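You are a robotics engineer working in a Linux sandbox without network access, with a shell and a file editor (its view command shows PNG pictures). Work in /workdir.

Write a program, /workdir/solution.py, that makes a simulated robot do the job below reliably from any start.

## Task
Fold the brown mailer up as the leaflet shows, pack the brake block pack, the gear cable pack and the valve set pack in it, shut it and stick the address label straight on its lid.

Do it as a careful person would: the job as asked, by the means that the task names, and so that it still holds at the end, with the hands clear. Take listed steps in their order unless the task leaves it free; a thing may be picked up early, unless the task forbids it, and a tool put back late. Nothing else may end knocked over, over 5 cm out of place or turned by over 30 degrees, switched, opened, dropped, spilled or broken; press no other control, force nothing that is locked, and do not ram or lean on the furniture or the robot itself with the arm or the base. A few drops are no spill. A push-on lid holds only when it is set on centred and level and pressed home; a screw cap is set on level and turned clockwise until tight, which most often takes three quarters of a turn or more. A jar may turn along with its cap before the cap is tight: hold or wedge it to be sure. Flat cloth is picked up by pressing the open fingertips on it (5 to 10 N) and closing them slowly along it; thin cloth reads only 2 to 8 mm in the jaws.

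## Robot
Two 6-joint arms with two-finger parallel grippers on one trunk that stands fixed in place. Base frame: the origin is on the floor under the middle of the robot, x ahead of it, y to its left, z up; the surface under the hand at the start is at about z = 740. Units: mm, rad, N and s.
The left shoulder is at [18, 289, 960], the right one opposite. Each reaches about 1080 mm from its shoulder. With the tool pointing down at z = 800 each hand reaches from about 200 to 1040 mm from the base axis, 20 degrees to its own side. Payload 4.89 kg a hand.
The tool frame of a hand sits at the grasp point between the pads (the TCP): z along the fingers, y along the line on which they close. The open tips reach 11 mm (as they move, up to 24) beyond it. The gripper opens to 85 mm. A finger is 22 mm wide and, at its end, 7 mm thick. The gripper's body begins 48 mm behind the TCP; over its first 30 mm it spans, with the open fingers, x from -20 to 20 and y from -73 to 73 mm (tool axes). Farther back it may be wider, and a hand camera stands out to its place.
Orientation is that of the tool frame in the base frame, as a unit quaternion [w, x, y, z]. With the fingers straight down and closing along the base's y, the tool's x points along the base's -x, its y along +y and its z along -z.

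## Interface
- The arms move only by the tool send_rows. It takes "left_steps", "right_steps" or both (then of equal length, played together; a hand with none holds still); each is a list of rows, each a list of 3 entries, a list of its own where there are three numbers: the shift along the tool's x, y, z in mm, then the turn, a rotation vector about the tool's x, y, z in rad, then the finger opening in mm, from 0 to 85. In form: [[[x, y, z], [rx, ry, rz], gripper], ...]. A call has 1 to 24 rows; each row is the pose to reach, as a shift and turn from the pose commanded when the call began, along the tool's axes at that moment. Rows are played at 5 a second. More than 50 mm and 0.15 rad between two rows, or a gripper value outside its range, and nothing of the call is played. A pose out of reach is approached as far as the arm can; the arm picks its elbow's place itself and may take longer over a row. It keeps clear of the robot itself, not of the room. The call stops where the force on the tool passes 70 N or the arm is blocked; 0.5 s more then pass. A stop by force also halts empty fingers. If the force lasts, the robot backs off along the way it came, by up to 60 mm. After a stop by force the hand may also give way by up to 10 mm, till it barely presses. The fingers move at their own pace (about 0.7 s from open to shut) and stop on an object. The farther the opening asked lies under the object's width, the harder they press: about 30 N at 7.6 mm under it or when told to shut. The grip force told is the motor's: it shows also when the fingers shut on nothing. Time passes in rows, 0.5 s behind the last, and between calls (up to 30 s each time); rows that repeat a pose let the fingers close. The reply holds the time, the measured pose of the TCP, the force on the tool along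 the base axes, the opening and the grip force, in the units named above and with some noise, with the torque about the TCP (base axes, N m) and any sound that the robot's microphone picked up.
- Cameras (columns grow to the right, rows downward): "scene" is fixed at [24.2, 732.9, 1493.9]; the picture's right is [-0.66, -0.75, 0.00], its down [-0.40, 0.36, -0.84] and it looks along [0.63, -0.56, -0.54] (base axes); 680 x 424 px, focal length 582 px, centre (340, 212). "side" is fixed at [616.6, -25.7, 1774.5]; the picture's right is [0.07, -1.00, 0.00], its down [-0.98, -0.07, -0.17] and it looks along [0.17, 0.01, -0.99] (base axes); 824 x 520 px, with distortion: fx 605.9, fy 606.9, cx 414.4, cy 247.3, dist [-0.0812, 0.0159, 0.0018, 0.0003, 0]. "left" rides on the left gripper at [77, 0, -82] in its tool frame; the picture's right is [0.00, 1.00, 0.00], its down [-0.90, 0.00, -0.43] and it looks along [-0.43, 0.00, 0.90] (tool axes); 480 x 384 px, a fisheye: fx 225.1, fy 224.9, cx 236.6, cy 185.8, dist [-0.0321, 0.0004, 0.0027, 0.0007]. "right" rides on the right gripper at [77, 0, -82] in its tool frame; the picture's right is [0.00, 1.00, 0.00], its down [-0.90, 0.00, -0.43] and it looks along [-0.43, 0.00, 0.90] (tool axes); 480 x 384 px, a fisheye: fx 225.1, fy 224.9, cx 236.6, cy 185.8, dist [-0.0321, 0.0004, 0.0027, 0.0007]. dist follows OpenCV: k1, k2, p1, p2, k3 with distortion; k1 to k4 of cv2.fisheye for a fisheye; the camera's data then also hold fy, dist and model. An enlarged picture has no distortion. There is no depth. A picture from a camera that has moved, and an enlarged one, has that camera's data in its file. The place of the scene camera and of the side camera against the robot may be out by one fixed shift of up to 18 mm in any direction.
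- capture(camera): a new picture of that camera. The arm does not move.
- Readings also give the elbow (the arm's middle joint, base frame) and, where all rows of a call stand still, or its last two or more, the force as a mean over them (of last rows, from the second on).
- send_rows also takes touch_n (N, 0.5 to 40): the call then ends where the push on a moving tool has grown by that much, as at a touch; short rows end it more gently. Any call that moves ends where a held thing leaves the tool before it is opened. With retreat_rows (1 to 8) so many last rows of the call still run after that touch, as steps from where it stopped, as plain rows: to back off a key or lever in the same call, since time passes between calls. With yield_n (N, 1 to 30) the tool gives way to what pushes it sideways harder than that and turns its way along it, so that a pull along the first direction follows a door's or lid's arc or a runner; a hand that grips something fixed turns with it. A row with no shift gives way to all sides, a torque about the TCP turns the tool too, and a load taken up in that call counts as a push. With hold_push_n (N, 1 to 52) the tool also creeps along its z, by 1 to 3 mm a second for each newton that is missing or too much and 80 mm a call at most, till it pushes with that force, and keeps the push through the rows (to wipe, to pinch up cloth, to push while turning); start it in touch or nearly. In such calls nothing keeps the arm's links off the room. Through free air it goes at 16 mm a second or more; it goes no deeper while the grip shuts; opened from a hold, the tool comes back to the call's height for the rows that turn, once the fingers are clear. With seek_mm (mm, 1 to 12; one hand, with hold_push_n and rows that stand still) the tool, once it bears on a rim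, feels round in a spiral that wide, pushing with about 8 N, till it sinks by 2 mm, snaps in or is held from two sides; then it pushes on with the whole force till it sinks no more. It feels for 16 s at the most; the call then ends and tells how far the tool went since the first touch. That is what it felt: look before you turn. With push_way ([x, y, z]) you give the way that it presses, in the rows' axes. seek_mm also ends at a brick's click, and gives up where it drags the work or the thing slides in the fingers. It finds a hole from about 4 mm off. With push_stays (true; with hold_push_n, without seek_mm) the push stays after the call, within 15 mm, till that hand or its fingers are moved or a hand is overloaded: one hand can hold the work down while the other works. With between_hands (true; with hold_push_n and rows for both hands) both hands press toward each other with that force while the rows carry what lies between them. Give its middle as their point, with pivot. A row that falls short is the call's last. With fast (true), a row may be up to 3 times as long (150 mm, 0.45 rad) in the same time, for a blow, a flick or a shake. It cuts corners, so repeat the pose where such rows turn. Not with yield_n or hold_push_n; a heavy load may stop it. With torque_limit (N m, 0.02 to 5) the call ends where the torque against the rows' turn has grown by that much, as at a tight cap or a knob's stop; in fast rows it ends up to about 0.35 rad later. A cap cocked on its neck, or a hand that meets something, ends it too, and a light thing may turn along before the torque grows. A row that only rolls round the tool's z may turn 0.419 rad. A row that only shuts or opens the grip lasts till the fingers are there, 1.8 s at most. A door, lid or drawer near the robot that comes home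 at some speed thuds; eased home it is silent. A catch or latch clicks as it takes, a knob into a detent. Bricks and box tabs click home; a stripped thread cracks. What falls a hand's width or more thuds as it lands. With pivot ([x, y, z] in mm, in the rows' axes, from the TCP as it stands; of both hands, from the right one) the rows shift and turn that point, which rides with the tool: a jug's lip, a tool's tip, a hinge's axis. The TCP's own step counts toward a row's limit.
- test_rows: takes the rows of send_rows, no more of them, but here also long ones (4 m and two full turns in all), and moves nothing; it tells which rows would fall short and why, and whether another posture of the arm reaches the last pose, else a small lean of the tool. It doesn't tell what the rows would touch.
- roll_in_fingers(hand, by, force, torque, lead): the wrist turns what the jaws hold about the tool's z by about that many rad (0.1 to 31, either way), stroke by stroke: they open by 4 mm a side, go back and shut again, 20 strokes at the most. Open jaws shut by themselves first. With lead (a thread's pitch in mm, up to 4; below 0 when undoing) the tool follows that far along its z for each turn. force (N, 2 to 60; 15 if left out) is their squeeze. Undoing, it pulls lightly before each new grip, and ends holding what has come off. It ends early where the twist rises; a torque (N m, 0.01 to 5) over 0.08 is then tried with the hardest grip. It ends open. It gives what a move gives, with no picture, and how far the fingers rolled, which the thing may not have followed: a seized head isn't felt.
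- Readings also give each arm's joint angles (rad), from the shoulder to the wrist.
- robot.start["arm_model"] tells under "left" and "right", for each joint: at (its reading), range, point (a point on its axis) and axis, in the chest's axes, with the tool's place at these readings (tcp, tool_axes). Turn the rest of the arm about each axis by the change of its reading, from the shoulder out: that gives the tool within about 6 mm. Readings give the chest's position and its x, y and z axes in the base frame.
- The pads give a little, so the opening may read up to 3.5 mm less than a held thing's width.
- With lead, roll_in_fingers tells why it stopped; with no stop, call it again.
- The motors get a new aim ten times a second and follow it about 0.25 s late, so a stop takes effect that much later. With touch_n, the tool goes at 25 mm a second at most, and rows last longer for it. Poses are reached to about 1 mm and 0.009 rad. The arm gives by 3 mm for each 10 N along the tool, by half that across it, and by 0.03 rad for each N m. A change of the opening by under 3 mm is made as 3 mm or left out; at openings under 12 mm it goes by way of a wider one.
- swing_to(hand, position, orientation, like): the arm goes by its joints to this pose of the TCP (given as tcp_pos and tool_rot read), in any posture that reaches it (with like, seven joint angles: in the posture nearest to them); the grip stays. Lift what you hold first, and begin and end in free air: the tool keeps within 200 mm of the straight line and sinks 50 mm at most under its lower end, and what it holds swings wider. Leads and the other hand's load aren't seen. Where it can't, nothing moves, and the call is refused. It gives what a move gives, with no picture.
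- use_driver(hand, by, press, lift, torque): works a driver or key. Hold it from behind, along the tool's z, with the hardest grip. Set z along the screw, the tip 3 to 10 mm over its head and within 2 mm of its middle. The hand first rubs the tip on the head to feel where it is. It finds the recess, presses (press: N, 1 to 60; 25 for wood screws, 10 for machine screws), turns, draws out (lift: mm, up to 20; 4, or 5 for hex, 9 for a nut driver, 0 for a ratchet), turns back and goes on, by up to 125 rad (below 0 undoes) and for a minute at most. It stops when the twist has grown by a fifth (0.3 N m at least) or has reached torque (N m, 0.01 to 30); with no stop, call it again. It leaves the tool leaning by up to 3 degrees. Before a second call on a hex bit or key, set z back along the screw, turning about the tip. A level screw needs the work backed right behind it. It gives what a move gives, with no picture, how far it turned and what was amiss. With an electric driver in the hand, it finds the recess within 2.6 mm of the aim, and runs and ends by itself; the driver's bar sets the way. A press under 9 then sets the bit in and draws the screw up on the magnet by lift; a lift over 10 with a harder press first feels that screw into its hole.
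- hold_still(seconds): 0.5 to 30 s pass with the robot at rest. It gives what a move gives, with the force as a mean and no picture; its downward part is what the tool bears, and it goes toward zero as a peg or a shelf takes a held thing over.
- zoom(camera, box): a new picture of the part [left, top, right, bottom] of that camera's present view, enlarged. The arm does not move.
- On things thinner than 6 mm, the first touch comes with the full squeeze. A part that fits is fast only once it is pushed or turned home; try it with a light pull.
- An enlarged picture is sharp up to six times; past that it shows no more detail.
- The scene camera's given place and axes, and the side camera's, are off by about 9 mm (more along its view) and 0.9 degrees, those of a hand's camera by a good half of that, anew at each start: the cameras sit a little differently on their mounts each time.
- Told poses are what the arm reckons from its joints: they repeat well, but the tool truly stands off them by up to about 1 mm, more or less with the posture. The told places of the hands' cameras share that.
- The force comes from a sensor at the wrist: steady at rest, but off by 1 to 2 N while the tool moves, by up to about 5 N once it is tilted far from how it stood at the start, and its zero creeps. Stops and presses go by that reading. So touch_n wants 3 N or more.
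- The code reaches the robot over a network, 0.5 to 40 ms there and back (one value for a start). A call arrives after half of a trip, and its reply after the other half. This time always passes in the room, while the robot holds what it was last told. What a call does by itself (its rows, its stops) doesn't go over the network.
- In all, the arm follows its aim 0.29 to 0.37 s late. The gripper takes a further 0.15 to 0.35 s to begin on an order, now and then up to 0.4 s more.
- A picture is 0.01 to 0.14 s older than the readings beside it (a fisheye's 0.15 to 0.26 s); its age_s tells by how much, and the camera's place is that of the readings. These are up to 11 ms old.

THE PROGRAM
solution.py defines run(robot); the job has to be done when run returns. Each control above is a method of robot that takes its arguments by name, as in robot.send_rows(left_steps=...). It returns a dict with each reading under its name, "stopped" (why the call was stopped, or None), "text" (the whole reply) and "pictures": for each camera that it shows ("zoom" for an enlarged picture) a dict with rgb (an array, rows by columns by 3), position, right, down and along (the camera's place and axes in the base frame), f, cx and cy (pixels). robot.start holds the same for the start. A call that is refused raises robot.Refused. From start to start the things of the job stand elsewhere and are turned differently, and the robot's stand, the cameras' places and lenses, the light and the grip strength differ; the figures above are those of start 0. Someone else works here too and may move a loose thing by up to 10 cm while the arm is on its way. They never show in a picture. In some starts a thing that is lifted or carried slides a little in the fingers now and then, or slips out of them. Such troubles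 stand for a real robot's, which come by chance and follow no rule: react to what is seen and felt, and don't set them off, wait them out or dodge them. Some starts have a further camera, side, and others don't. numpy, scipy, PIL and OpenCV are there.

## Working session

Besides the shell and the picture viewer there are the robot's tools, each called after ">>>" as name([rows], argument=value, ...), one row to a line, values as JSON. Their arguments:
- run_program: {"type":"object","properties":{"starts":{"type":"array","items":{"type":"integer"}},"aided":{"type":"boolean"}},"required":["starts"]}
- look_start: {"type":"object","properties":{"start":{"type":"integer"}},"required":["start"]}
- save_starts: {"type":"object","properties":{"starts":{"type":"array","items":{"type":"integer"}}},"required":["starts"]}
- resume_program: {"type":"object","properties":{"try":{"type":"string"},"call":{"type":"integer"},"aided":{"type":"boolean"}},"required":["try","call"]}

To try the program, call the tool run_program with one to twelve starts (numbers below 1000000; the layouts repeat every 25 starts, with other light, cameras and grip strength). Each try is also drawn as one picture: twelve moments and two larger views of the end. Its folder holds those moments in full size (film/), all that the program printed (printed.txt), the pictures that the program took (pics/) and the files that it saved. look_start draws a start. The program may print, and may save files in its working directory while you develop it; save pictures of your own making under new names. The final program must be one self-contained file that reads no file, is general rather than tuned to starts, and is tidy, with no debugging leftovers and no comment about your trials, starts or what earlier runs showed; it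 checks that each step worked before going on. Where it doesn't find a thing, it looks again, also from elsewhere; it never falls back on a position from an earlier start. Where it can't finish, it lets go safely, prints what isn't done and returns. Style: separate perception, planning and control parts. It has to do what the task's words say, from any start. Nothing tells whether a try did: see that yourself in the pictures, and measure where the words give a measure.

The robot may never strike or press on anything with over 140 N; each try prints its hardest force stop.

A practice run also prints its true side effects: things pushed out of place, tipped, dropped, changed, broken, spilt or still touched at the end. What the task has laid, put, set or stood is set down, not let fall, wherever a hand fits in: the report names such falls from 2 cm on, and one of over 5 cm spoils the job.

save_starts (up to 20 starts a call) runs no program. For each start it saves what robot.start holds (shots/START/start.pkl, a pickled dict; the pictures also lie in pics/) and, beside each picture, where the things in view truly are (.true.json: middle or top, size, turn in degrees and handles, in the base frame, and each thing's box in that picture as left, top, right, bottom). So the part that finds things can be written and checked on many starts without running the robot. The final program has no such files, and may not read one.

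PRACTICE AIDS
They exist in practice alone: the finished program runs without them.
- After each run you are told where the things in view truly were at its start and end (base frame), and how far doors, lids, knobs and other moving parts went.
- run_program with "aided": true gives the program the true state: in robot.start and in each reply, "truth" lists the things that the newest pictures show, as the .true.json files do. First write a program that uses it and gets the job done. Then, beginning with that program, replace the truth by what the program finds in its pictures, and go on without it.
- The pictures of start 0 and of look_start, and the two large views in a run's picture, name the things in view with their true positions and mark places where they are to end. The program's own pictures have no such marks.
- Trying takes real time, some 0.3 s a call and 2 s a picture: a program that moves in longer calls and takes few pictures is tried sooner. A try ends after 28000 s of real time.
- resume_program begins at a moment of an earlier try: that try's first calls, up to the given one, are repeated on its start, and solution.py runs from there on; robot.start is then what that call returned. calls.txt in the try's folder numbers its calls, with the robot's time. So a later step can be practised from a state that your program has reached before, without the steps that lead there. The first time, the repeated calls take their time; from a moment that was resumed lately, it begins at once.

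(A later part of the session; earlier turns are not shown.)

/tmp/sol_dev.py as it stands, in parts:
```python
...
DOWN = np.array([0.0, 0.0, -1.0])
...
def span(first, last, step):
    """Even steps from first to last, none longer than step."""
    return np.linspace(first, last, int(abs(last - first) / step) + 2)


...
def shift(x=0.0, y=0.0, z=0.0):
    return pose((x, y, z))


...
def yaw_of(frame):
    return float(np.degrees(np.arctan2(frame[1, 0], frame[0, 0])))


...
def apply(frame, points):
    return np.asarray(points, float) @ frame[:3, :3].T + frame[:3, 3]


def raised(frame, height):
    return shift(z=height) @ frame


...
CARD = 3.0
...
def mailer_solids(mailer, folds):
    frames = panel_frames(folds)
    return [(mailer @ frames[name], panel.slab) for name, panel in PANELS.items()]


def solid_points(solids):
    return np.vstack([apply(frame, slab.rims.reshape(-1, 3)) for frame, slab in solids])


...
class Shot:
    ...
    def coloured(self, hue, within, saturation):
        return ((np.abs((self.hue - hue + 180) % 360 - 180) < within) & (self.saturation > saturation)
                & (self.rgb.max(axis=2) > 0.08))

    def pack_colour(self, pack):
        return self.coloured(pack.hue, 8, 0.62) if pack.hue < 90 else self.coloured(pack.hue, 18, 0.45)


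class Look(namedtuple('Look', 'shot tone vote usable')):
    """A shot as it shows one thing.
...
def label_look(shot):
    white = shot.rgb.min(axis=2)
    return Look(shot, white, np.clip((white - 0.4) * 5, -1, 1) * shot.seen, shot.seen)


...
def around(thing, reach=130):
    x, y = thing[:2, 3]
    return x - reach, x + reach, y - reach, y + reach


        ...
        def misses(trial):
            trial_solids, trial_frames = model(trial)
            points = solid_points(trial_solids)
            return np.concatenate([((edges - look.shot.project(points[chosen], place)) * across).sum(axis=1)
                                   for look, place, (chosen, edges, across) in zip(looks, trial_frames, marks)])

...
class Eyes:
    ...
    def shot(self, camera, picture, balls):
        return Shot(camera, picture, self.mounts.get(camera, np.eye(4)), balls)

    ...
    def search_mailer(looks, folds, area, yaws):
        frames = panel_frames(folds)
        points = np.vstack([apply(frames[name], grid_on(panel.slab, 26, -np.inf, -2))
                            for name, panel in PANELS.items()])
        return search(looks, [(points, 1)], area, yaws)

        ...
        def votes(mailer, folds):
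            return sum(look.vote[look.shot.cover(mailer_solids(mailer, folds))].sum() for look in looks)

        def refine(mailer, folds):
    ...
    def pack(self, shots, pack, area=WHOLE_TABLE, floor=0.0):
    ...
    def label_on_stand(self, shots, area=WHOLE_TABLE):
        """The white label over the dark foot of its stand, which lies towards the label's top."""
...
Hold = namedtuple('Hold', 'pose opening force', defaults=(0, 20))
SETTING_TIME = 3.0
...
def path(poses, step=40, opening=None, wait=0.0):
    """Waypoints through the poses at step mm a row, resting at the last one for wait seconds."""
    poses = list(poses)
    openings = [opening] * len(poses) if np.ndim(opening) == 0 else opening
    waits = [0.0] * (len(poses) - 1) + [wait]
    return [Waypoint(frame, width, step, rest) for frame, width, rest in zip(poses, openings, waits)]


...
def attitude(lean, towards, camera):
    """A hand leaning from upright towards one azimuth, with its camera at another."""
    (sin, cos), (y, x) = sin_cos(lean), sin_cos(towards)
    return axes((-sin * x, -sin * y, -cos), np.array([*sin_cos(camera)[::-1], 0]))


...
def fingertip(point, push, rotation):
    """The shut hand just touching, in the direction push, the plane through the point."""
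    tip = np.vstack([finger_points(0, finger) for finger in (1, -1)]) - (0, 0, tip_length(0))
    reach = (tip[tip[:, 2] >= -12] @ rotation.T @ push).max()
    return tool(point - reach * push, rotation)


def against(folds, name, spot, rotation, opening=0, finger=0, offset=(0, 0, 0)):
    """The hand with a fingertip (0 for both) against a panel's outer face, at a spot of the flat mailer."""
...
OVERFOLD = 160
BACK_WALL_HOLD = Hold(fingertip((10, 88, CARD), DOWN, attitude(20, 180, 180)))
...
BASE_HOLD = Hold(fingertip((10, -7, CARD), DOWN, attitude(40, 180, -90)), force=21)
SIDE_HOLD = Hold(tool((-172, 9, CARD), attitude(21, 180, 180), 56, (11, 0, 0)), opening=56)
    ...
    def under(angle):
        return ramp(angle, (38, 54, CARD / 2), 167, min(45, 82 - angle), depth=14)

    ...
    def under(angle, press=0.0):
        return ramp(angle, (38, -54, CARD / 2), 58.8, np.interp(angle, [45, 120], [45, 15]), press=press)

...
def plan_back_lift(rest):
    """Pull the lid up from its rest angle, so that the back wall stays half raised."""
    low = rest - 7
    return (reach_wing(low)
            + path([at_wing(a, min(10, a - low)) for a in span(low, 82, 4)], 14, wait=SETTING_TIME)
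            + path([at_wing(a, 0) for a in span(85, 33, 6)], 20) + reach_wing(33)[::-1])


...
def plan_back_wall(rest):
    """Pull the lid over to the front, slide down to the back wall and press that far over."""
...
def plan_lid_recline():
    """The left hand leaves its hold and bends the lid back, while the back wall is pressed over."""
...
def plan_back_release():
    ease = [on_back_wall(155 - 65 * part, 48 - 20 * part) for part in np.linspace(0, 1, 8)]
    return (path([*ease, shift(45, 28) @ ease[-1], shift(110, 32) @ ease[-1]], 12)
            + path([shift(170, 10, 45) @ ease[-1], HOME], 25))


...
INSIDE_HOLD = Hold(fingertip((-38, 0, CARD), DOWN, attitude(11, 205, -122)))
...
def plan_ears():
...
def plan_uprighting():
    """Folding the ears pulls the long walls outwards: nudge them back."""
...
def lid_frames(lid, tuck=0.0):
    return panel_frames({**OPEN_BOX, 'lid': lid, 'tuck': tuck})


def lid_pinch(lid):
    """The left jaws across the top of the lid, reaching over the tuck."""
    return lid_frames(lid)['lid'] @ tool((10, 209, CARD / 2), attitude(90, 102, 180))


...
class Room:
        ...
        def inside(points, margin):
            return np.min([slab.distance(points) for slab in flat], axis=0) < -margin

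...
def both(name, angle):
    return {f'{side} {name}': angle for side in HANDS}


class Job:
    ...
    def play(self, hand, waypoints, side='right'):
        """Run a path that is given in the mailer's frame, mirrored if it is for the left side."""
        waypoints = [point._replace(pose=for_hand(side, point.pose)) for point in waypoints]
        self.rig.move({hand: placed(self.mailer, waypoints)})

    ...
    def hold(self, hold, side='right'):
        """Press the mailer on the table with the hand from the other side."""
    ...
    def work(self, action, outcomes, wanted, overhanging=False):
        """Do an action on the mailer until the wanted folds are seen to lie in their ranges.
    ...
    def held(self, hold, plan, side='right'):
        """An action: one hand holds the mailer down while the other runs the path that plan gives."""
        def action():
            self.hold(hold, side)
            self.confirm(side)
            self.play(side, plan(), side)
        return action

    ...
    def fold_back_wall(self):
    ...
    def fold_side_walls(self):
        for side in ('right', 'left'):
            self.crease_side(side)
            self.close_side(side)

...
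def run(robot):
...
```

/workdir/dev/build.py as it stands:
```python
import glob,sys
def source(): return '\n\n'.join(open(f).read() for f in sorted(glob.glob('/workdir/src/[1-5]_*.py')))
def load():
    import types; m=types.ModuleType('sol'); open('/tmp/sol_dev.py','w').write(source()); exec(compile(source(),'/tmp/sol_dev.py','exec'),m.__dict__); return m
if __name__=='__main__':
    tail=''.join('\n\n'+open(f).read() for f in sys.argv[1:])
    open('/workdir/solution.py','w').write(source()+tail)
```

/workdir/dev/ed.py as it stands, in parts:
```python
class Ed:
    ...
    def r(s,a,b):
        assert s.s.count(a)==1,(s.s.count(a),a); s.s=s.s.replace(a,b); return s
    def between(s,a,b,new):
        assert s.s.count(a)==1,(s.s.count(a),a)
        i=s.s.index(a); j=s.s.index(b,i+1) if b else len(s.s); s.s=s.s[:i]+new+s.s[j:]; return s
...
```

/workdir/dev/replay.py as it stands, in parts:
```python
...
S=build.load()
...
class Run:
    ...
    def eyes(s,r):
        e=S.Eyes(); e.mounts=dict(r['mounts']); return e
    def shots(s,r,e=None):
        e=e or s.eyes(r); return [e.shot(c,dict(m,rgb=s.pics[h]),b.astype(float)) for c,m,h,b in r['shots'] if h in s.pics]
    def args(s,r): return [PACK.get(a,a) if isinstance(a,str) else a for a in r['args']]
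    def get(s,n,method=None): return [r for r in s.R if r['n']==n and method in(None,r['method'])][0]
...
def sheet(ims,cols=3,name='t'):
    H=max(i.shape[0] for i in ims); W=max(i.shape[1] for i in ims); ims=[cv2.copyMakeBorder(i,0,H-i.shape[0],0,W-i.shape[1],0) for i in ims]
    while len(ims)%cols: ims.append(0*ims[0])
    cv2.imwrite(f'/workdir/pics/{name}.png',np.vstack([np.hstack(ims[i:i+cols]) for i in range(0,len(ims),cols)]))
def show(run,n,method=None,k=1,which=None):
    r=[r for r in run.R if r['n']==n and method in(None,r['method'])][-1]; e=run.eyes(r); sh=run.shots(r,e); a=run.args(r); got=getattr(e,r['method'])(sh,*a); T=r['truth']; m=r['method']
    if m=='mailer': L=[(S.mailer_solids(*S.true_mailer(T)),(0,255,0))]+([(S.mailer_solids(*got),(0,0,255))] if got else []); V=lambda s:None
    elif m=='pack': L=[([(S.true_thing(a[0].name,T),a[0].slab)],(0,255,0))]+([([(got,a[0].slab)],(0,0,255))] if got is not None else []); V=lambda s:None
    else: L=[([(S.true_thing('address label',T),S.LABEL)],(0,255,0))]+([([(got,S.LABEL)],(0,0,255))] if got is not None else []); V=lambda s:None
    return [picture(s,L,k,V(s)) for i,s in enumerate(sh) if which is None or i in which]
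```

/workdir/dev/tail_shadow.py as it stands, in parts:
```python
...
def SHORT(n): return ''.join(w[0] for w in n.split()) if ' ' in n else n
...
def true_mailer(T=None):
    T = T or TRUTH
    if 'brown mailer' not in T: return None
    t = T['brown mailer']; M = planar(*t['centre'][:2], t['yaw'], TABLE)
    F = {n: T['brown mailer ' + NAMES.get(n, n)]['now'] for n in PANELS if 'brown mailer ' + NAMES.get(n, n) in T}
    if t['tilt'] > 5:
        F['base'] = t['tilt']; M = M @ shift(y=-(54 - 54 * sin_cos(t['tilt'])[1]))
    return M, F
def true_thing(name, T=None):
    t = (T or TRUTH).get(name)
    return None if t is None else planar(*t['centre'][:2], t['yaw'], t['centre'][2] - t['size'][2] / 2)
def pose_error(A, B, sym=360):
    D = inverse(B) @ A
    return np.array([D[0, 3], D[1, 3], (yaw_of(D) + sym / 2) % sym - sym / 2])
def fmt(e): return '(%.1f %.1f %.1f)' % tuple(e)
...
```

```bash
cd /workdir; cat dev/tail_shadow.py dev/tail_resume.py dev/t7.py; sed -n 1,200p dev/model.py | grep -n "^def " ; cat dev/replay.py
```

```text
# ---- dev only: compare the eyes with the truth, record everything
import hashlib, pickle, time as _time
MODE = globals().get('MODE', 'fallback')
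TRUTH, RECORD = {}, []
NAMES = {'tuck': 'tuck flap', 'left wing': 'left lid wing', 'right wing': 'right lid wing'}
def SHORT(n): return ''.join(w[0] for w in n.split()) if ' ' in n else n
class Spy:
    def __init__(s, robot):
        s.robot, s.start, s.Refused, s.n, s.t = robot, robot.start, robot.Refused, 0, 0; s.note(robot.start)
    def note(s, r):
        t = r.get('truth') or []
        for x in (t.get('things', []) if isinstance(t, dict) else t): TRUTH[x['name']] = dict(x, n=s.n)
        s.t = r.get('time_s', s.t)
        if r.get('stopped') and 'as much as was asked' not in r['stopped'] and 'left the tool' not in r['stopped']: print(f'  [{s.n}] STOP', r['stopped'][:90])
        for l in r.get('text', '').split('\n'):
            if 'heard' in l and 'heard: click' not in l: print(f'  [{s.n}]', l[:100])
        return r
    def __getattr__(s, name):
        def call(**k):
            s.n += 1
            return s.note(getattr(s.robot, name)(**k))
        return call
def true_mailer(T=None):
    T = T or TRUTH
    if 'brown mailer' not in T: return None
    t = T['brown mailer']; M = planar(*t['centre'][:2], t['yaw'], TABLE)
    F = {n: T['brown mailer ' + NAMES.get(n, n)]['now'] for n in PANELS if 'brown mailer ' + NAMES.get(n, n) in T}
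    if t['tilt'] > 5:
        F['base'] = t['tilt']; M = M @ shift(y=-(54 - 54 * sin_cos(t['tilt'])[1]))
    return M, F
def true_thing(name, T=None):
    t = (T or TRUTH).get(name)
    return None if t is None else planar(*t['centre'][:2], t['yaw'], t['centre'][2] - t['size'][2] / 2)
def pose_error(A, B, sym=360):
    D = inverse(B) @ A
    return np.array([D[0, 3], D[1, 3], (yaw_of(D) + sym / 2) % sym - sym / 2])
def fmt(e): return '(%.1f %.1f %.1f)' % tuple(e)
_shot = Eyes.shot
def shot(self, camera, picture, balls):
    s = _shot(self, camera, picture, balls)
    s.meta = (camera, {k: v for k, v in picture.items() if k != 'rgb'}, hashlib.sha1(np.ascontiguousarray(picture['rgb']).tobytes()).hexdigest(), balls.astype(np.float32))
    return s
Eyes.shot = shot
def shadow(name):
    real = getattr(Eyes, name)
    def method(self, shots, *args):
        mounts = dict(self.mounts); t0 = _time.process_time()
        got = real(self, shots, *args); dt = _time.process_time() - t0
        RECORD.append(dict(method=name, n=SPY.n, shots=[s.meta for s in shots], mounts=mounts, truth=dict(TRUTH),
                           args=[a.name if isinstance(a, Pack) else a for a in args]))
        extra, bad, want = '', got is None, None
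        if name in ('flat_mailer', 'calibrate', 'mailer') and true_mailer():
            M, F = true_mailer(); want = (M, F) if name == 'mailer' else M
            if got is not None:
                e = pose_error(got[0] if name == 'mailer' else got, M); extra = fmt(e)
                bad = max(abs(e[:2])) > (40 if name == 'flat_mailer' else 4) or abs(e[2]) > (12 if name == 'flat_mailer' else 2.5)
                if name == 'mailer':
                    d = {n: got[1].get(n, 0) - F.get(n, 0) for n in PANELS if n in F or n == 'base'}
                    extra += ' ' + ' '.join(f'{SHORT(n)}={got[1].get(n, 0):.0f}/{F.get(n, 0):.0f}' for n in d if abs(d[n]) > 6)
                    bad |= any(abs(v) > 12 for n, v in d.items() if n in args[2] and args[2][n] > 5)
            if name == 'mailer':
                want = (M, {**args[1][0], 'base': 0, **F}); plain = [g for g in args[1] if not g['base']]
                if len(plain) > 1: extra += ' | true ' + ' '.join(f'{SHORT(n)}={F.get(n, 0):.0f}' for n in plain[0] if plain[0][n] != plain[-1].get(n))
        elif name in ('pack', 'label_on_stand', 'label_near'):
            want = true_thing(args[0].name if name == 'pack' else 'address label')
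            if got is not None and want is not None:
                e = pose_error(got, want, 180 if name == 'pack' else 360); extra = fmt(e)
                bad = max(abs(e[:2])) > 6 or abs(e[2]) > 6
            if name == 'pack': extra += ' ' + args[0].name[:4]
        if bad or VERBOSE or '|' in extra: print(f'  [{SPY.n}] {"BAD " if bad else ""}{name}', 'NONE' if got is None else '', extra, f'{dt:.0f}s' if dt > 3 else '')
        return want if bad and MODE == 'fallback' and want is not None else got
    setattr(Eyes, name, method)
VERBOSE = globals().get('VERBOSE', False)
for _n in [n for n in vars(Eyes) if not n.startswith('_') and n not in ('shot', 'search_mailer') and callable(vars(Eyes)[n]) and not isinstance(vars(Eyes)[n], staticmethod)]: shadow(_n)
_steps = Job.steps
def steps(self):
    def wrap(name, f):
        def g():
            print(f'[{SPY.n}] t={SPY.t:.0f} {name}')
            try: f()
            finally: pickle.dump(RECORD, open('record.pkl', 'wb'))
        return g
    return [(n, wrap(n, f)) for n, f in _steps(self)]
Job.steps = steps
_run = run
def run(robot):
    global SPY
    SPY = Spy(robot)
    _run(SPY)
    print(f'[{SPY.n}] t={SPY.t:.0f} end')
# ---- dev only: rebuild the job's state at a moment of an earlier try
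import glob, json
TRACE = []
def trace(job):
    rig = job.rig; M, F = true_mailer()
    tips = ' '.join(f"{h[0]}{np.round(apply(inverse(M) @ rig.measured(h), (0, 0, tip_length(rig.width(h))))).astype(int).tolist()}F{np.round(M[:3, :3].T @ rig.reading[h + '_contact_force']).astype(int).tolist()}w{rig.width(h):.0f}".replace(' ', '') for h in TRACE_HANDS)
    print(f'   {SPY.n}', tips, TRUTH['brown mailer']['centre'][:2], TRUTH['brown mailer']['yaw'], ' '.join(f'{SHORT(n)}={F.get(n, 0):.0f}' for n in TRACE))
TRACE_HANDS = ['right']
def resumed(robot, run_name, call):
    global SPY
    d = glob.glob(f'/workdir/runs/{run_name}*')[0]; start = int(d.split('start')[-1])
    R = [r for r in pickle.load(open(d + '/record.pkl', 'rb')) if r['n'] <= call]
    TRUTH.update(R[-1]['truth']); RECORD.extend(R)
    SPY = Spy(robot); SPY.n = call
    first = pickle.load(open(f'/workdir/shots/{start % 25}/start.pkl', 'rb'))
    SPY.start = {**first, **SPY.hold_still(seconds=0.5)}
    job = Job(SPY); job.eyes.mounts = R[-1]['mounts']
    for h in HANDS:
        if job.rig.opening[h] < 2: job.rig.opening[h] = 0
    job.mailer, job.folds = true_mailer()
    job.packs = {p: true_thing(p.name) for p in PACKS}; job.label = true_thing('address label')
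    e = min((590, 640, 690), key=lambda v: abs(v - json.load(open('/workdir/dev/layouts.json'))[str(start % 25)]['edge'][1]))
    job.room = Room(planar(e, 0, -90, TABLE)); job.rig.table_front = e
    job.station = job.room.station(job.room.along(job.mailer))
    send = job.rig.send
    def traced(*a):
        try: return send(*a)
        finally:
            if TRACE: trace(job)
    job.rig.send = traced
    return job
def finish(job, first):
    steps = job.steps(); k = [n for n, _ in steps].index(first)
    for n, f in steps[k:]:
        try: f()
        except Trouble as t:
            print('Stopped:', t); break
    print(f'[{SPY.n}] t={SPY.t:.0f} end')
import sys,json,pickle,itertools; sys.path.insert(0,'/workdir/dev')
import build,numpy as np,model; S=build.load()
st=pickle.load(open('/workdir/shots/0/start.pkl','rb')); arms=[model.Arm(st,h) for h in S.HANDS]
def under(angle,X, press=0.0): return S.ramp(angle, (X, -54, 1.5), 58.8, np.interp(angle, [45, 120], [45, 15]), press=press)
M=S.planar(623,0,-90,740); out=[]
for X in(38,50):
  W=[(a,under(a,X,8*(a==160))) for a in(60,100,130,160)]; Q=[model.solve(arms[1],M@T)[0] for a,T in W]
  for x,y,lean,az,cam in itertools.product((-20,-35),(20,28),(20,30),(180,),(-90,-110,-125)):
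    H=S.fingertip((x,y,3),S.DOWN,S.attitude(lean,az,cam)); q,ok=model.solve(arms[0],M@H)
    c=99
    for a,T in W:
        e=np.interp(a,[135,160],[0,-78]); d=model.clear(H,0,{'back wall':95,'lid':-20,'left back ear':-40,'front wall':a,'left front ear':e},15); c=min([c]+[v for k,v in d.items() if 'base' not in k and 'table' not in k])
    g=min(model.arms_gap(arms,[q,qq],[0,0]) for qq in Q)
    out.append((round(min(c,g),1),X,x,y,lean,az,cam,round(c),round(g),ok))
for o in sorted(out,reverse=True)[:12]: print(o)
6:def mir(P): return [(-x,y) for x,y in P][::-1]
8:def add(n,par,pt,ax,poly): PAN[n]=(par,pt,ax,np.array(poly,float))
24:def frames(A):
29:def prism(poly,z0,z1): return np.vstack([np.c_[poly,np.full(len(poly),z)] for z in(z0,z1)])
30:def box(x,y,z): return np.array([[a,b,c] for a in x for b in y for c in z],float)
31:def cyl(a,b,r,n=14):
34:def ex(poly,hx): return np.array([[x,y,z] for y,z in poly for x in(-hx,hx)],float)
35:def hand_parts(w):
52:def sample(V,d):
60:def cloud(w):
66:def arm_segs(arm,q):
72:def table_gap(arm,q,edge=580):
74:def pdist(P,poly):
80:def clear(T,w,A,lim=6,skip=()):
93:def hands_gap(Ta,wa,Tb,wb):
95:def segpts(S):
97:def arms_gap(arms,qs,ws):
102:def solve(arm,T,q=None):
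106:def draw(A,hands=(),az=20,el=30,scale=1.3,size=(520,440),ctr=(0,20,80),extra=()):
120:def sheet(ims,name,cols=3):
125:def check(M,steps,lim=5,name=None,az=30,el=25,q0=None,every=1,pick=None,scale=1.1):
139:def tp(p,z,x,off=(0,0,24)):
141:def lean(t,az):
144:def canon(x=720,y=-40): return pose([x,y,740],rot([0,0,1],-90))
145:def inside(Q,poly):
148:def against(A,name,p,side,z,x,w=0,finger=0,extra=0,off=(0,0,0)):
155:def worst(T,w,A,target=(),lim=14):
158:def reach(k,T,Ms=(canon(620,-20),canon(730,-20))):
163:def search(fn,states,k=1,leans=(0,10,20,30,40),azs=range(-180,180,30),rolls=range(-180,180,30),top=6,other=None,lim=14):
"""Replay recorded perception calls offline."""
import sys,glob,pickle,hashlib,time; sys.path.insert(0,'/workdir/dev')
import build,numpy as np,cv2
np.set_printoptions(precision=2,suppress=True,linewidth=200)
S=build.load()
src=open('/workdir/dev/tail_shadow.py').read()
exec("TRUTH={}\nNAMES = {'tuck': 'tuck flap', 'left wing': 'left lid wing', 'right wing': 'right lid wing'}\ndef SHORT(n): return ''.join(w[0] for w in n.split()) if ' ' in n else n\n"+src[src.index('def true_mailer'):src.index('_shot = Eyes.shot')],S.__dict__)
PACK={p.name:p for p in S.PACKS}
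class Run:
    def __init__(s,name):
        s.dir=glob.glob(f'/workdir/runs/{name}*')[0]; s.R=pickle.load(open(s.dir+'/record.pkl','rb')); s.pics={}
        for f in glob.glob(s.dir+'/pics/*.png'):
            im=np.ascontiguousarray(cv2.imread(f)[...,::-1]); s.pics[hashlib.sha1(im.tobytes()).hexdigest()]=im
    def eyes(s,r):
        e=S.Eyes(); e.mounts=dict(r['mounts']); return e
    def shots(s,r,e=None):
        e=e or s.eyes(r); return [e.shot(c,dict(m,rgb=s.pics[h]),b.astype(float)) for c,m,h,b in r['shots'] if h in s.pics]
    def args(s,r): return [PACK.get(a,a) if isinstance(a,str) else a for a in r['args']]
    def get(s,n,method=None): return [r for r in s.R if r['n']==n and method in(None,r['method'])][0]
def picture(shot,layers=(),k=1,vote=None):
    im=np.clip(shot.rgb[...,::-1]*190,0,255); im[~shot.seen]=im[~shot.seen]*.6+(70,0,0)
    if vote is not None: im[vote>0]=im[vote>0]*.6+(0,90,0)
    im=cv2.resize(im.astype(np.uint8),None,fx=k,fy=k,interpolation=cv2.INTER_CUBIC)
    for solids,col in layers:
        for F,sl in solids:
            P=(np.clip(shot.project(S.apply(F,sl.rims[1])),-2000,2000)+.5)*k-.5; cv2.polylines(im,[np.rint(P*8).astype(np.int32)],True,col,1,cv2.LINE_AA,3)
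    return im
def sheet(ims,cols=3,name='t'):
    H=max(i.shape[0] for i in ims); W=max(i.shape[1] for i in ims); ims=[cv2.copyMakeBorder(i,0,H-i.shape[0],0,W-i.shape[1],0) for i in ims]
    while len(ims)%cols: ims.append(0*ims[0])
    cv2.imwrite(f'/workdir/pics/{name}.png',np.vstack([np.hstack(ims[i:i+cols]) for i in range(0,len(ims),cols)]))
def show(run,n,method=None,k=1,which=None):
    r=[r for r in run.R if r['n']==n and method in(None,r['method'])][-1]; e=run.eyes(r); sh=run.shots(r,e); a=run.args(r); got=getattr(e,r['method'])(sh,*a); T=r['truth']; m=r['method']
    if m=='mailer': L=[(S.mailer_solids(*S.true_mailer(T)),(0,255,0))]+([(S.mailer_solids(*got),(0,0,255))] if got else []); V=lambda s:None
    elif m=='pack': L=[([(S.true_thing(a[0].name,T),a[0].slab)],(0,255,0))]+([([(got,a[0].slab)],(0,0,255))] if got is not None else []); V=lambda s:None
    else: L=[([(S.true_thing('address label',T),S.LABEL)],(0,255,0))]+([([(got,S.LABEL)],(0,0,255))] if got is not None else []); V=lambda s:None
    return [picture(s,L,k,V(s)) for i,s in enumerate(sh) if which is None or i in which]
```

```bash
cd /workdir; cat dev/ed.py; cat dev/dry.py; cat > /tmp/e.py <<'EOF'
import sys; sys.path.insert(0,'/workdir/dev')
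from ed import Ed
with Ed(3) as e:
    e.r("FLAT_HOLD = Hold(fingertip((-15, 25, CARD), DOWN, attitude(40, 180, 180)))\n","")
    e.r("under(OVERFOLD, 8)], 8, wait=SETTING_TIME)","under(OVERFOLD, 8)], 8, wait=1.5 * SETTING_TIME)")
    e.r("start, end = shift(y=-25) @ under(20), shift(y=-40) @ under(38)","start, end = shift(y=-25) @ under(8), shift(y=-40) @ under(36)")
    e.r("path(map(under, span(20, 76, 4)), 15, wait=SETTING_TIME)\n            + path([*map(under, span(76, 38, 6)), end], 20)","path(map(under, span(8, 72, 4)), 15, wait=SETTING_TIME)\n            + path([*map(under, span(72, 36, 6)), end], 20)")
    e.between("def plan_ears():","def plan_uprighting():",'''def plan_ear(end, wall, rest):
    """Push the front or back ear round into the box, from its rest angle on a wall that stands at this angle."""
    def push(angle):
        if end == 'back':
            lean, towards = np.interp(angle, [20, 80], [45, 40]), np.interp(angle, [-35, 20, 80, 150], [30, 5, -10, -55])
            rotation = attitude(lean, towards, np.interp(angle, [0, 80], [-125, -100]))
        else:
            lean, towards = np.interp(angle, [60, 150], [24, 38]), np.interp(angle, [-55, -20, 110, 150], [-35, 0, 0, 12])
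            rotation = attitude(lean, towards, -100)
        folds = {f'{end} wall': np.interp(angle, [0, 90], [wall, 90]), f'right {end} ear': angle}
        return against(folds, f'right {end} ear', (125, 76 * outward), rotation)

    outward, low = 1 if end == 'back' else -1, min(rest, -20) - 4
    start = shift(50, 18 * outward) @ push(low)
    return (path([shift(x=40, z=90) @ start, raised(start, 30)], opening=0)
            + path([start, shift(8, 16 * outward) @ push(low)], 15)
            + path(map(push, span(low, 149, 8)), 14, wait=SETTING_TIME)
            + path([*map(push, span(149, 70, 12)), shift(x=60, z=70) @ push(70)], 25))


''')
    e.r("STANDING = {'front wall': 90, 'back wall': 90, 'lid': -22}\n","")
    e.r("""    pinch = shift(y=28) @ lid_pinch(0)
""","""    top = apply(lid_frames(lid)['tuck'], (0, 270.3, 0))
    pinch = shift(y=max(0, top[1] - 54 - 29)) @ lid_pinch(0)
""")
    e.r("""        spots = np.array([(x, y, CARD) for x in range(-200, 201, 10) for y in range(-100, 251, 10)], float)
        spots = spots[inside(spots, 20)]
""","""        spots = np.array([(x, y, CARD) for x in range(-200, 201, 10) for y in range(-100, 251, 10)], float)
        tall = solid_points(mailer_solids(np.eye(4), {**folds, 'base': 0}))
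        room = np.linalg.norm(spots[:, None, :2] - tall[tall[:, 2] > 25, :2], axis=2).min(axis=1, initial=np.inf)
        spots = spots[inside(spots, 20) & (room > 65)]
""")
with Ed(5) as e:
    e.r("""                ('fold the front wall', self.fold_front_wall),
                ('fold the back wall', self.fold_back_wall),
""","""                ('fold the back wall', self.fold_back_wall),
                ('fold the front wall', self.fold_front_wall),
""")
    e.between("    def fold_front_wall(self):","    def fold_side_walls(self):",'''    def fold_back_wall(self):
        def press_over():
            self.held(SIDE_HOLD, lambda: plan_back_wall(self.folds['back wall']))()
            self.play('left', plan_lid_recline())
            self.hold(SIDE_HOLD)
            self.play('right', plan_back_release())

        self.work(self.held(BACK_WALL_HOLD, plan_back_crease),
                  [{'back wall': 27}], {'back wall': (18, 50)}, overhanging=True)
        self.work(self.held(BASE_HOLD, lambda: plan_back_lift(self.folds['back wall'])),
                  [{'back wall': 41}], {'back wall': (34, 70)})
        self.work(press_over, [{'back wall': 93, 'lid': -22, **both('back ear', -42)}, {'back wall': 90, 'lid': 0},
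                               {'back wall': 65}], {'back wall': (82, 104), 'lid': (-35, -8)})

    def fold_front_wall(self):
        self.work(self.held(SIDE_HOLD, plan_front_wall),
                  [{'front wall': 94, **both('front ear', -42)}, {'front wall': 45}],
                  {'front wall': (82, 104)}, overhanging=True)

    def fold_ears(self):
        for side in ('right', 'left'):
            self.fold_ear_pair(side)

    def fold_ear_pair(self, side):
        ears = {end: f'{side} {end} ear' for end in ('back', 'front')}

        def plan():
            return [point for end, ear in ears.items() if self.folds[ear] < 60
                    for point in plan_ear(end, self.folds[f'{end} wall'], self.folds[ear])]

        self.work(self.held(INSIDE_HOLD, plan, side),
                  [dict.fromkeys(ears.values(), 82), *({ear: 82} for ear in ears.values())],
                  dict.fromkeys(ears.values(), (60, 110)))

''')
EOF
python3 /tmp/e.py
```

```text
class Ed:
    def __init__(s,n):
        import glob; s.p=glob.glob(f'/workdir/src/{n}_*.py')[0]; s.s=open(s.p).read()
    def r(s,a,b):
        assert s.s.count(a)==1,(s.s.count(a),a); s.s=s.s.replace(a,b); return s
    def between(s,a,b,new):
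        assert s.s.count(a)==1,(s.s.count(a),a)
        i=s.s.index(a); j=s.s.index(b,i+1) if b else len(s.s); s.s=s.s[:i]+new+s.s[j:]; return s
    def __enter__(s): return s
    def __exit__(s,t,*a):
        if t is None: open(s.p,'w').write(s.s)
"""Kinematic dry run with scripted eyes: reach, hand-hand, hand-thing clearances."""
import sys,json,time,pickle,inspect; sys.path.insert(0,'/workdir/dev')
import build,numpy as np,model; S=build.load()
from scipy.spatial import cKDTree
from scipy.spatial.transform import Rotation as Rot
L=json.load(open('/workdir/dev/layouts.json'))
class Robot:
    class Refused(Exception): pass
    def __init__(s,i):
        s.start=pickle.load(open(f'/workdir/shots/{i}/start.pkl','rb')); s.r=dict(s.start); s.r['text']='heard: click'
        s.arm={h:S.Arm(s.start,h) for h in S.HANDS}; s.q={h:np.array(s.start[h+'_joint angles'])[S.Arm.MOVING] for h in S.HANDS}
        s.T={h:S.Rig(s).measured(h) for h in S.HANDS}; s.w={h:85 for h in S.HANDS}; s.log=[]; s.calls=0; s.rows=0
    def hold_still(s,seconds): s.calls+=1; return s.r
    def send_rows(s,**k):
        s.calls+=1; T0=dict(s.T); n=len(k.get('left_steps') or k['right_steps']); s.rows+=n+2.5; assert n<=24
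        tag='/'.join([f.function for f in inspect.stack(0)[3:] if f.filename.startswith('/tmp/sol') and f.function not in('run','play','action','<lambda>','work')][:2])
        for j in range(n):
            sp={}
            for h in S.HANDS:
                sp[h]=0
                if h+'_steps' in k:
                    p,r,w=k[h+'_steps'][j]; T=T0[h]@S.pose(p,Rot.from_rotvec(r).as_matrix()); d,a=S.apart(s.T[h],T); assert d<=50 and a<=8.59,(d,a,tag)
                    s.T[h],s.w[h],sp[h]=T,w,d; q=s.arm[h].solve(T,s.q[h]); assert q is not None,tag; s.q[h]=q
            s.log.append([tag,dict(s.T),dict(s.w),sp,s.job.mailer,dict(s.job.folds),None,{p:f for p,f in s.job.packs.items() if p is not s.job.carried},dict(s.q)])
        s.r=dict(s.r)
        for h in S.HANDS:
            x,y,z,w=Rot.from_matrix(s.T[h][:3,:3]).as_quat(); s.r[h+'_tool_rot']=[w,x,y,z]; s.r[h+'_tcp_pos']=s.T[h][:3,3]
            s.r[h+'_joint angles']=np.insert(s.q[h],2,0); s.r[h+'_grip_width']=s.w[h]
        return s.r
def dry(i,full=True):
    l=L[str(i)]; e=min((590,640,690),key=lambda v:abs(v-l['edge'][1])); P=lambda v,z=740:S.planar(v[0],v[1],v[3],z)
    rb=Robot(i); job=rb.job=S.Job(rb); g=job.rig; lab=P(l['address label'],800); npic=[0]
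    def who(): return [f.function for f in inspect.stack(0)[2:4]][0]
    def feel(h,T,force=4):
        w=who(); p=S.apply(T,(0,0,24))
        if w=='feel_edge':
            a=g.aim[h]
            if p[0]-a[0,3]>50: g.move({h:S.path([S.shift(x=e-11-a[0,3])@a],8)}); return True
            if p[0]>e-11: return True
        hit=w in('hold','shove'); g.move({h:S.path([S.raised(T,5*hit)],8)}); return hit
    ck=g.check
    def check(rows):
        try: ck(rows)
        except S.Trouble as x:
            h='left' if 'left' in str(x) else 'right'; q=g.joints(h)
            for n,(T,w) in enumerate(rows[h]):
                q2=g.arms[h].solve(T,q)
                if q2 is None: break
                q=q2
            print('   ',x,[f.function for f in inspect.stack(0)[2:6]],n,len(rows[h]),S.apply(S.inverse(job.mailer)@T,(0,0,24)).round(),T[:3,3].round(),np.round(q,2).tolist()); raise
    g.check=check
    g.feel=feel; g.bear_down=lambda *a:None; job.holds=lambda p:True; job.is_in=lambda p:True
    g.width=lambda h:3 if who()=='slide' else g.opening[h]
    def shots(c=S.HANDS): npic[0]+=len(c); return []
    job.shots=shots; E=job.eyes; E.shot=lambda *a:None
    E.flat_mailer=lambda s:P(l['brown mailer']); E.calibrate=lambda s,m:m; E.label_on_stand=lambda s,a=None:lab; E.label_near=lambda s,f,*a:f
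    E.pack=lambda s,p,*a:job.packs.get(p,P(l[p.name]))
    def mailer(s,near,G,loose):
        for r in rb.log:
            if r[6] is None and len(G)>1: r[6]=G[0]
        return near,G[0]
    E.mailer=mailer; t=time.time(); out=''
    for n,f in job.steps():
        try: f()
        except S.Trouble as x: out=f'FAILED {n}: {x}'; break
    sh=sum(r[0].startswith('shove') for r in rb.log)
    print(i,out,'calls',rb.calls,'time',round(rb.rows*.2),'pics',npic[0],'shove rows',sh,'y',job.station[1,3].round() if job.station is not None else '',round(time.time()-t))
    W={}
    def note(k,v,lim):
        if v<lim: W[k]=min(W.get(k,99),round(float(v)))
    arms=[model.Arm(rb.start,h) for h in S.HANDS]
    for n,(tag,T,w,sp,M,A,B,packs,q) in enumerate(rb.log):
        if max(sp.values())<.5 or M is None: continue
        if np.linalg.norm(T['left'][:3,3]-T['right'][:3,3])<380 and n%2: note(tag+':arms',model.arms_gap(arms,[q[h] for h in S.HANDS],[w[h] for h in S.HANDS]),10)
        for h in S.HANDS:
            if sp[h]<.5: continue
            C,N=model.cloud(w[h]); C=S.apply(T[h],C[::3]); N=N[::3]
            if C[:,2].min()>965: continue
            def gap(solids,K=C):
                o=99
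                for F,sl in solids:
                    Q=S.apply(S.inverse(F),K); dz=np.abs(Q[:,2]-sl.thickness/2)-sl.thickness/2
                    k=(dz<15)&(Q[:,:2]>sl.corners.min(0)-15).all(1)&(Q[:,:2]<sl.corners.max(0)+15).all(1)
                    if k.any(): o=min(o,np.hypot(np.maximum(sl.distance(Q[k]),0),np.maximum(dz[k],0)).min())
                return o
            k=(C[:,0]>e)&(N!='pad')&(N!='finger')
            if k.any(): note(f'{tag}:{h[0]}:table',C[k,2].min()-740,8)
            if 'label' not in tag: note(f'{tag}:{h[0]}:stand',gap([(lab@S.STAND_FOOT[0],S.STAND_FOOT[1]),(lab@S.shift(y=12,z=-60),S.block(50,100,60))]),12)
            near=sorted(packs,key=lambda p:S.apart(packs[p],T[h])[0])[1 if tag.split('/')[0] in('pick','shove','feel','grip') or 'pick' in tag or 'shove' in tag else 0:]
            note(f'{tag}:{h[0]}:pack',gap([(packs[p],p.slab) for p in near]),6)
            if sp[h]>21 and 'drag' not in tag and (full or any(x in tag for x in('put_in','pick','shove','label','slide','feel_edge'))):
                v=max(gap(S.mailer_solids(M,F)) for F in(A,B or A))
                if v<4: note(f'{tag}:{h[0]}:mailer@{np.round(S.apply(S.inverse(M)@T[h],(0,0,24))).astype(int).tolist() if full else ""}',v,4)
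    if W: print('   ',W)
if __name__=='__main__':
    for a in sys.argv[1:]: dry(int(a.rstrip('f')),a.endswith('f'))
```

```bash
cd /workdir; export OMP_NUM_THREADS=1; cat > /tmp/e.py <<'EOF'
import sys; sys.path.insert(0,'/workdir/dev')
from ed import Ed
with Ed(2) as e:
    e.r("""        best = refine(near, max(guesses, key=lambda folds: votes(near, folds)))
""","""        def favourite(mailer):
            return max(guesses, key=lambda folds: votes(mailer, folds))

        guess = favourite(near)
        best = refine(near, guess)
        if favourite(best[1]) is not guess:
            best = max(best, refine(best[1], favourite(best[1])), key=lambda fit: votes(*fit[1:]))
""")
EOF
python3 /tmp/e.py; (timeout 500 python3 dev/dry.py 0f 12 > /tmp/d1.txt 2>&1 &) ; cat > /tmp/a.py <<'EOF'
import sys; sys.path.insert(0,'/workdir/dev')
from replay import *
r=Run('055_start2')
ims=show(r,150,'mailer')+show(r,383,'label_on_stand')
r=Run('055_start0')
ims+=show(r,270,'pack')+show(r,334,'mailer')[:2]
sheet(ims)
EOF
python3 /tmp/a.py; sleep 45; cat /tmp/d1.txt
```

```text
(no output)
```

View /workdir/pics/t.png

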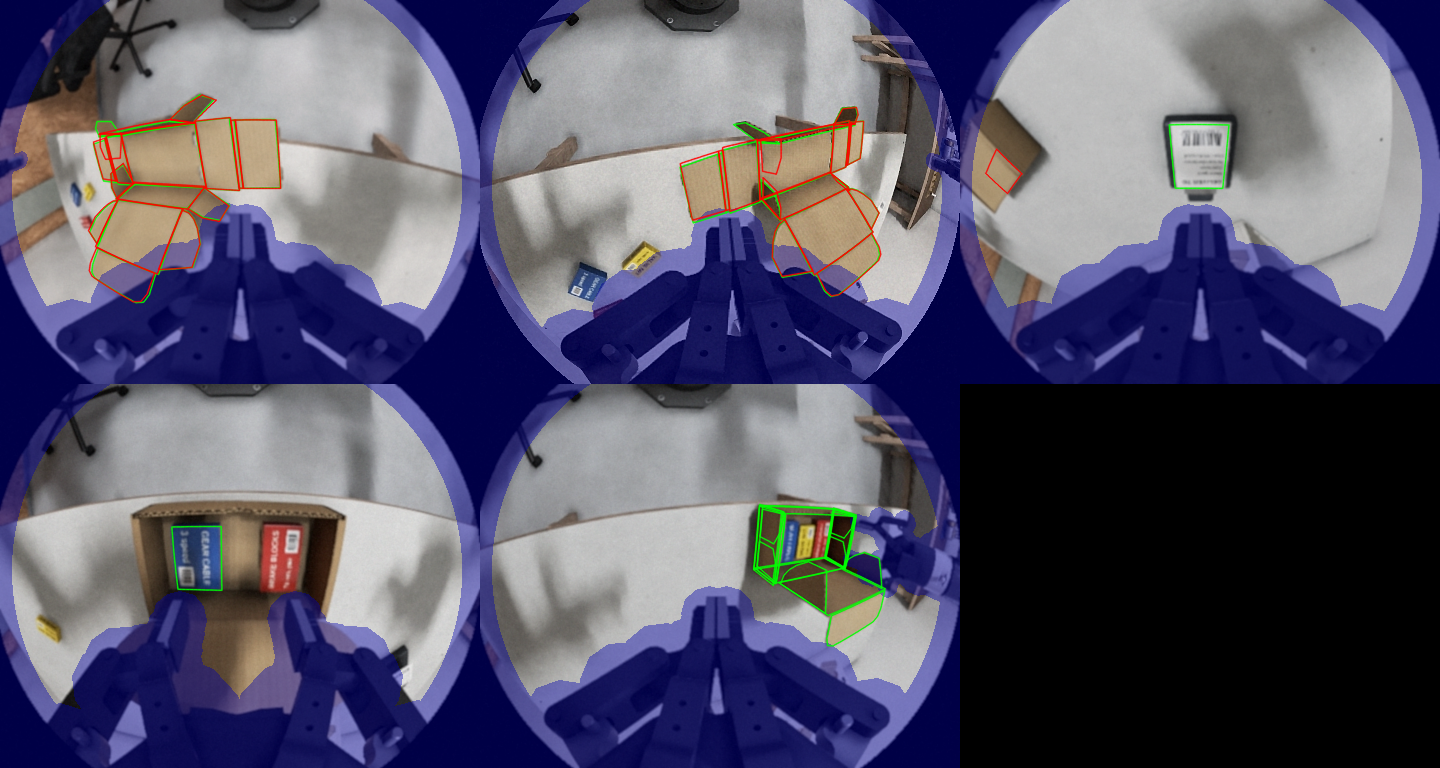

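```bash
cd /workdir; export OMP_NUM_THREADS=1; cat /tmp/d1.txt; cat > /tmp/e.py <<'EOF'
import sys; sys.path.insert(0,'/workdir/dev')
from ed import Ed
with Ed(2) as e:
    e.between("        def favourite(mailer):","    def pack(self",'''        def likeliest(starts):
            fits = [refine(start, folds) for start, folds in zip(starts, guesses)]
            return max(fits, key=lambda fit: votes(*fit[1:]))

        best = likeliest([near] * len(guesses))
        if best[0] < 0.75:
            yaws = yaw_of(near) + np.arange(-45, 46, 3)
            farther = likeliest(self.search_mailer(looks, folds, around(near), yaws)[0] for folds in guesses)
            best = max(best, farther, key=lambda fit: votes(*fit[1:]))
        return best[1:] if best[0] > 0.6 else None

''')
    e.r("self.coloured(pack.hue, 18, 0.45)","self.coloured(pack.hue, 18, 0.36)")
    e.r("""    colour = cv2.morphologyEx(shot.pack_colour(pack).astype(np.uint8), cv2.MORPH_CLOSE, np.ones((5, 5)))
    return Look(shot, tone, np.where(colour, 1.0, -1.0) * shot.seen, shot.seen)
""","""    colour = cv2.morphologyEx(shot.pack_colour(pack).astype(np.uint8), cv2.MORPH_CLOSE, np.ones((5, 5)))
    for patch in cv2.findContours(colour, cv2.RETR_EXTERNAL, cv2.CHAIN_APPROX_SIMPLE)[0]:
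        if cv2.contourArea(patch) > 0.4 * cv2.contourArea(cv2.convexHull(patch)):
            cv2.fillConvexPoly(colour, cv2.convexHull(patch), 1)
    return Look(shot, tone, np.where(colour, 1.0, -1.0) * shot.seen, shot.seen)
""")
    e.r("""    white = shot.rgb.min(axis=2)
    return Look(shot, white, np.clip((white - 0.4) * 5, -1, 1) * shot.seen, shot.seen)
""","""    white = shot.rgb.min(axis=2)
    grey = np.ptp(cv2.blur(shot.rgb, (3, 3)), axis=2) < 0.05 + 0.25 * white
    return Look(shot, white, np.clip((white - 0.4) * 5, -1, 1) * (shot.seen & grey), shot.seen)
""")
EOF
python3 /tmp/e.py; cat > dev/t8.py <<'EOF'
"""Replay all recorded calls of some methods; list the misses."""
import sys; sys.path.insert(0,'/workdir/dev')
from replay import *
methods=sys.argv[1].split(',')
for name in sys.argv[2:]:
  for d in sorted(glob.glob(f'/workdir/runs/{name}*')):
    try: run=Run(d.split('/')[-1])
    except Exception as x: continue
    out=[]; E=[]
    for r in run.R:
        m=r['method']
        if m not in methods: continue
        e=run.eyes(r); sh=run.shots(r,e); a=run.args(r)
        if len(sh)<len(r['shots']) and not sh: continue
        got=getattr(e,m)(sh,*a); T=r['truth']
        if got is None: out.append(f"{r['n']}:{m[:7]}{a[0].name[:3] if m=='pack' else ''} NONE"); continue
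        if m=='mailer':
            M,F=S.true_mailer(T); er=S.pose_error(got[0],M); df={S.SHORT(n):(round(got[1].get(n,0)),round(F.get(n,0))) for n in a[2] if abs(got[1].get(n,0)-F.get(n,0))>12 and a[2][n]>5}
            if max(abs(er[:2]))>4 or abs(er[2])>2 or df: out.append(f"{r['n']}:{S.fmt(er)}{df}")
        else:
            er=S.pose_error(got,S.true_thing(a[0].name if m=='pack' else 'address label',T),180 if m=='pack' else 360)
            if max(abs(er[:2]))>5 or abs(er[2])>5: out.append(f"{r['n']}:{m[:7]}{a[0].name[:3] if m=='pack' else ''}{S.fmt(er)}")
        E.append(er)
    print(d.split('/')[-1],len(E),np.abs(E).mean(0) if E else '',out,flush=True)
EOF
python3 dev/t8.py pack,label_on_stand,label_near 051 052 055; timeout 400 python3 dev/t8.py mailer 055
```

```text
051_start0 4 [1.49 1.01 0.86] []
052_start0 4 [1.46 1.08 1.35] []
055_start0 11 [1.52 0.97 1.29] ['232:packbra NONE', '238:packbra NONE', '287:packval(-2.1 -0.7 -6.0)']
055_start2 11 [0.52 0.45 0.59] ['383:label_o NONE']
055_start0 40 [1.06 0.34 0.24] ['334:mailer NONE', '350:mailer NONE', '366:mailer NONE']
055_start2 44 [1.06 0.42 0.29] []
```

```bash
cd /workdir; export OMP_NUM_THREADS=1; cat /tmp/d1.txt; cat > /tmp/a.py <<'EOF'
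import sys; sys.path.insert(0,'/workdir/dev')
from replay import *
r=Run('055_start2'); x=r.get(383); sh=r.shots(x)
L=S.label_look(sh[0])
_s=S.search
def s(*a):
    f,v=_s(*a)
    if len(a[3])>1 or v>0.45: print(f[:2,3],S.yaw_of(f),v)
    return f,v
S.search=s
print(S.true_thing('address label',x['truth'])[:2,3],S.yaw_of(S.true_thing('address label',x['truth'])))
print(r.eyes(x).label_on_stand(sh))
ims=[cv2.cvtColor(((L.vote+1)*127).astype(np.uint8),cv2.COLOR_GRAY2BGR)]
r=Run('055_start0')
ims+=show(r,232,'pack')+show(r,238,'pack')
sheet(ims)
EOF
python3 /tmp/a.py
```

```text
0  calls 194 time 633 pics 73 shove rows 0 y 20.0 6
    {'stick_label:arms': 6}
12  calls 231 time 709 pics 91 shove rows 95 y 0.0 11
    {'close/close_side:arms': 9, 'stick_label:arms': 8}
[806. 297.] -119.99999999999999
[1036. -684.] 29.999999999999996 0.2891956708010506
None
[731.54 106.18] 174.0 0.23333338896433517
[876.  -8.] 119.99999999999999 0.16737196842829388
```

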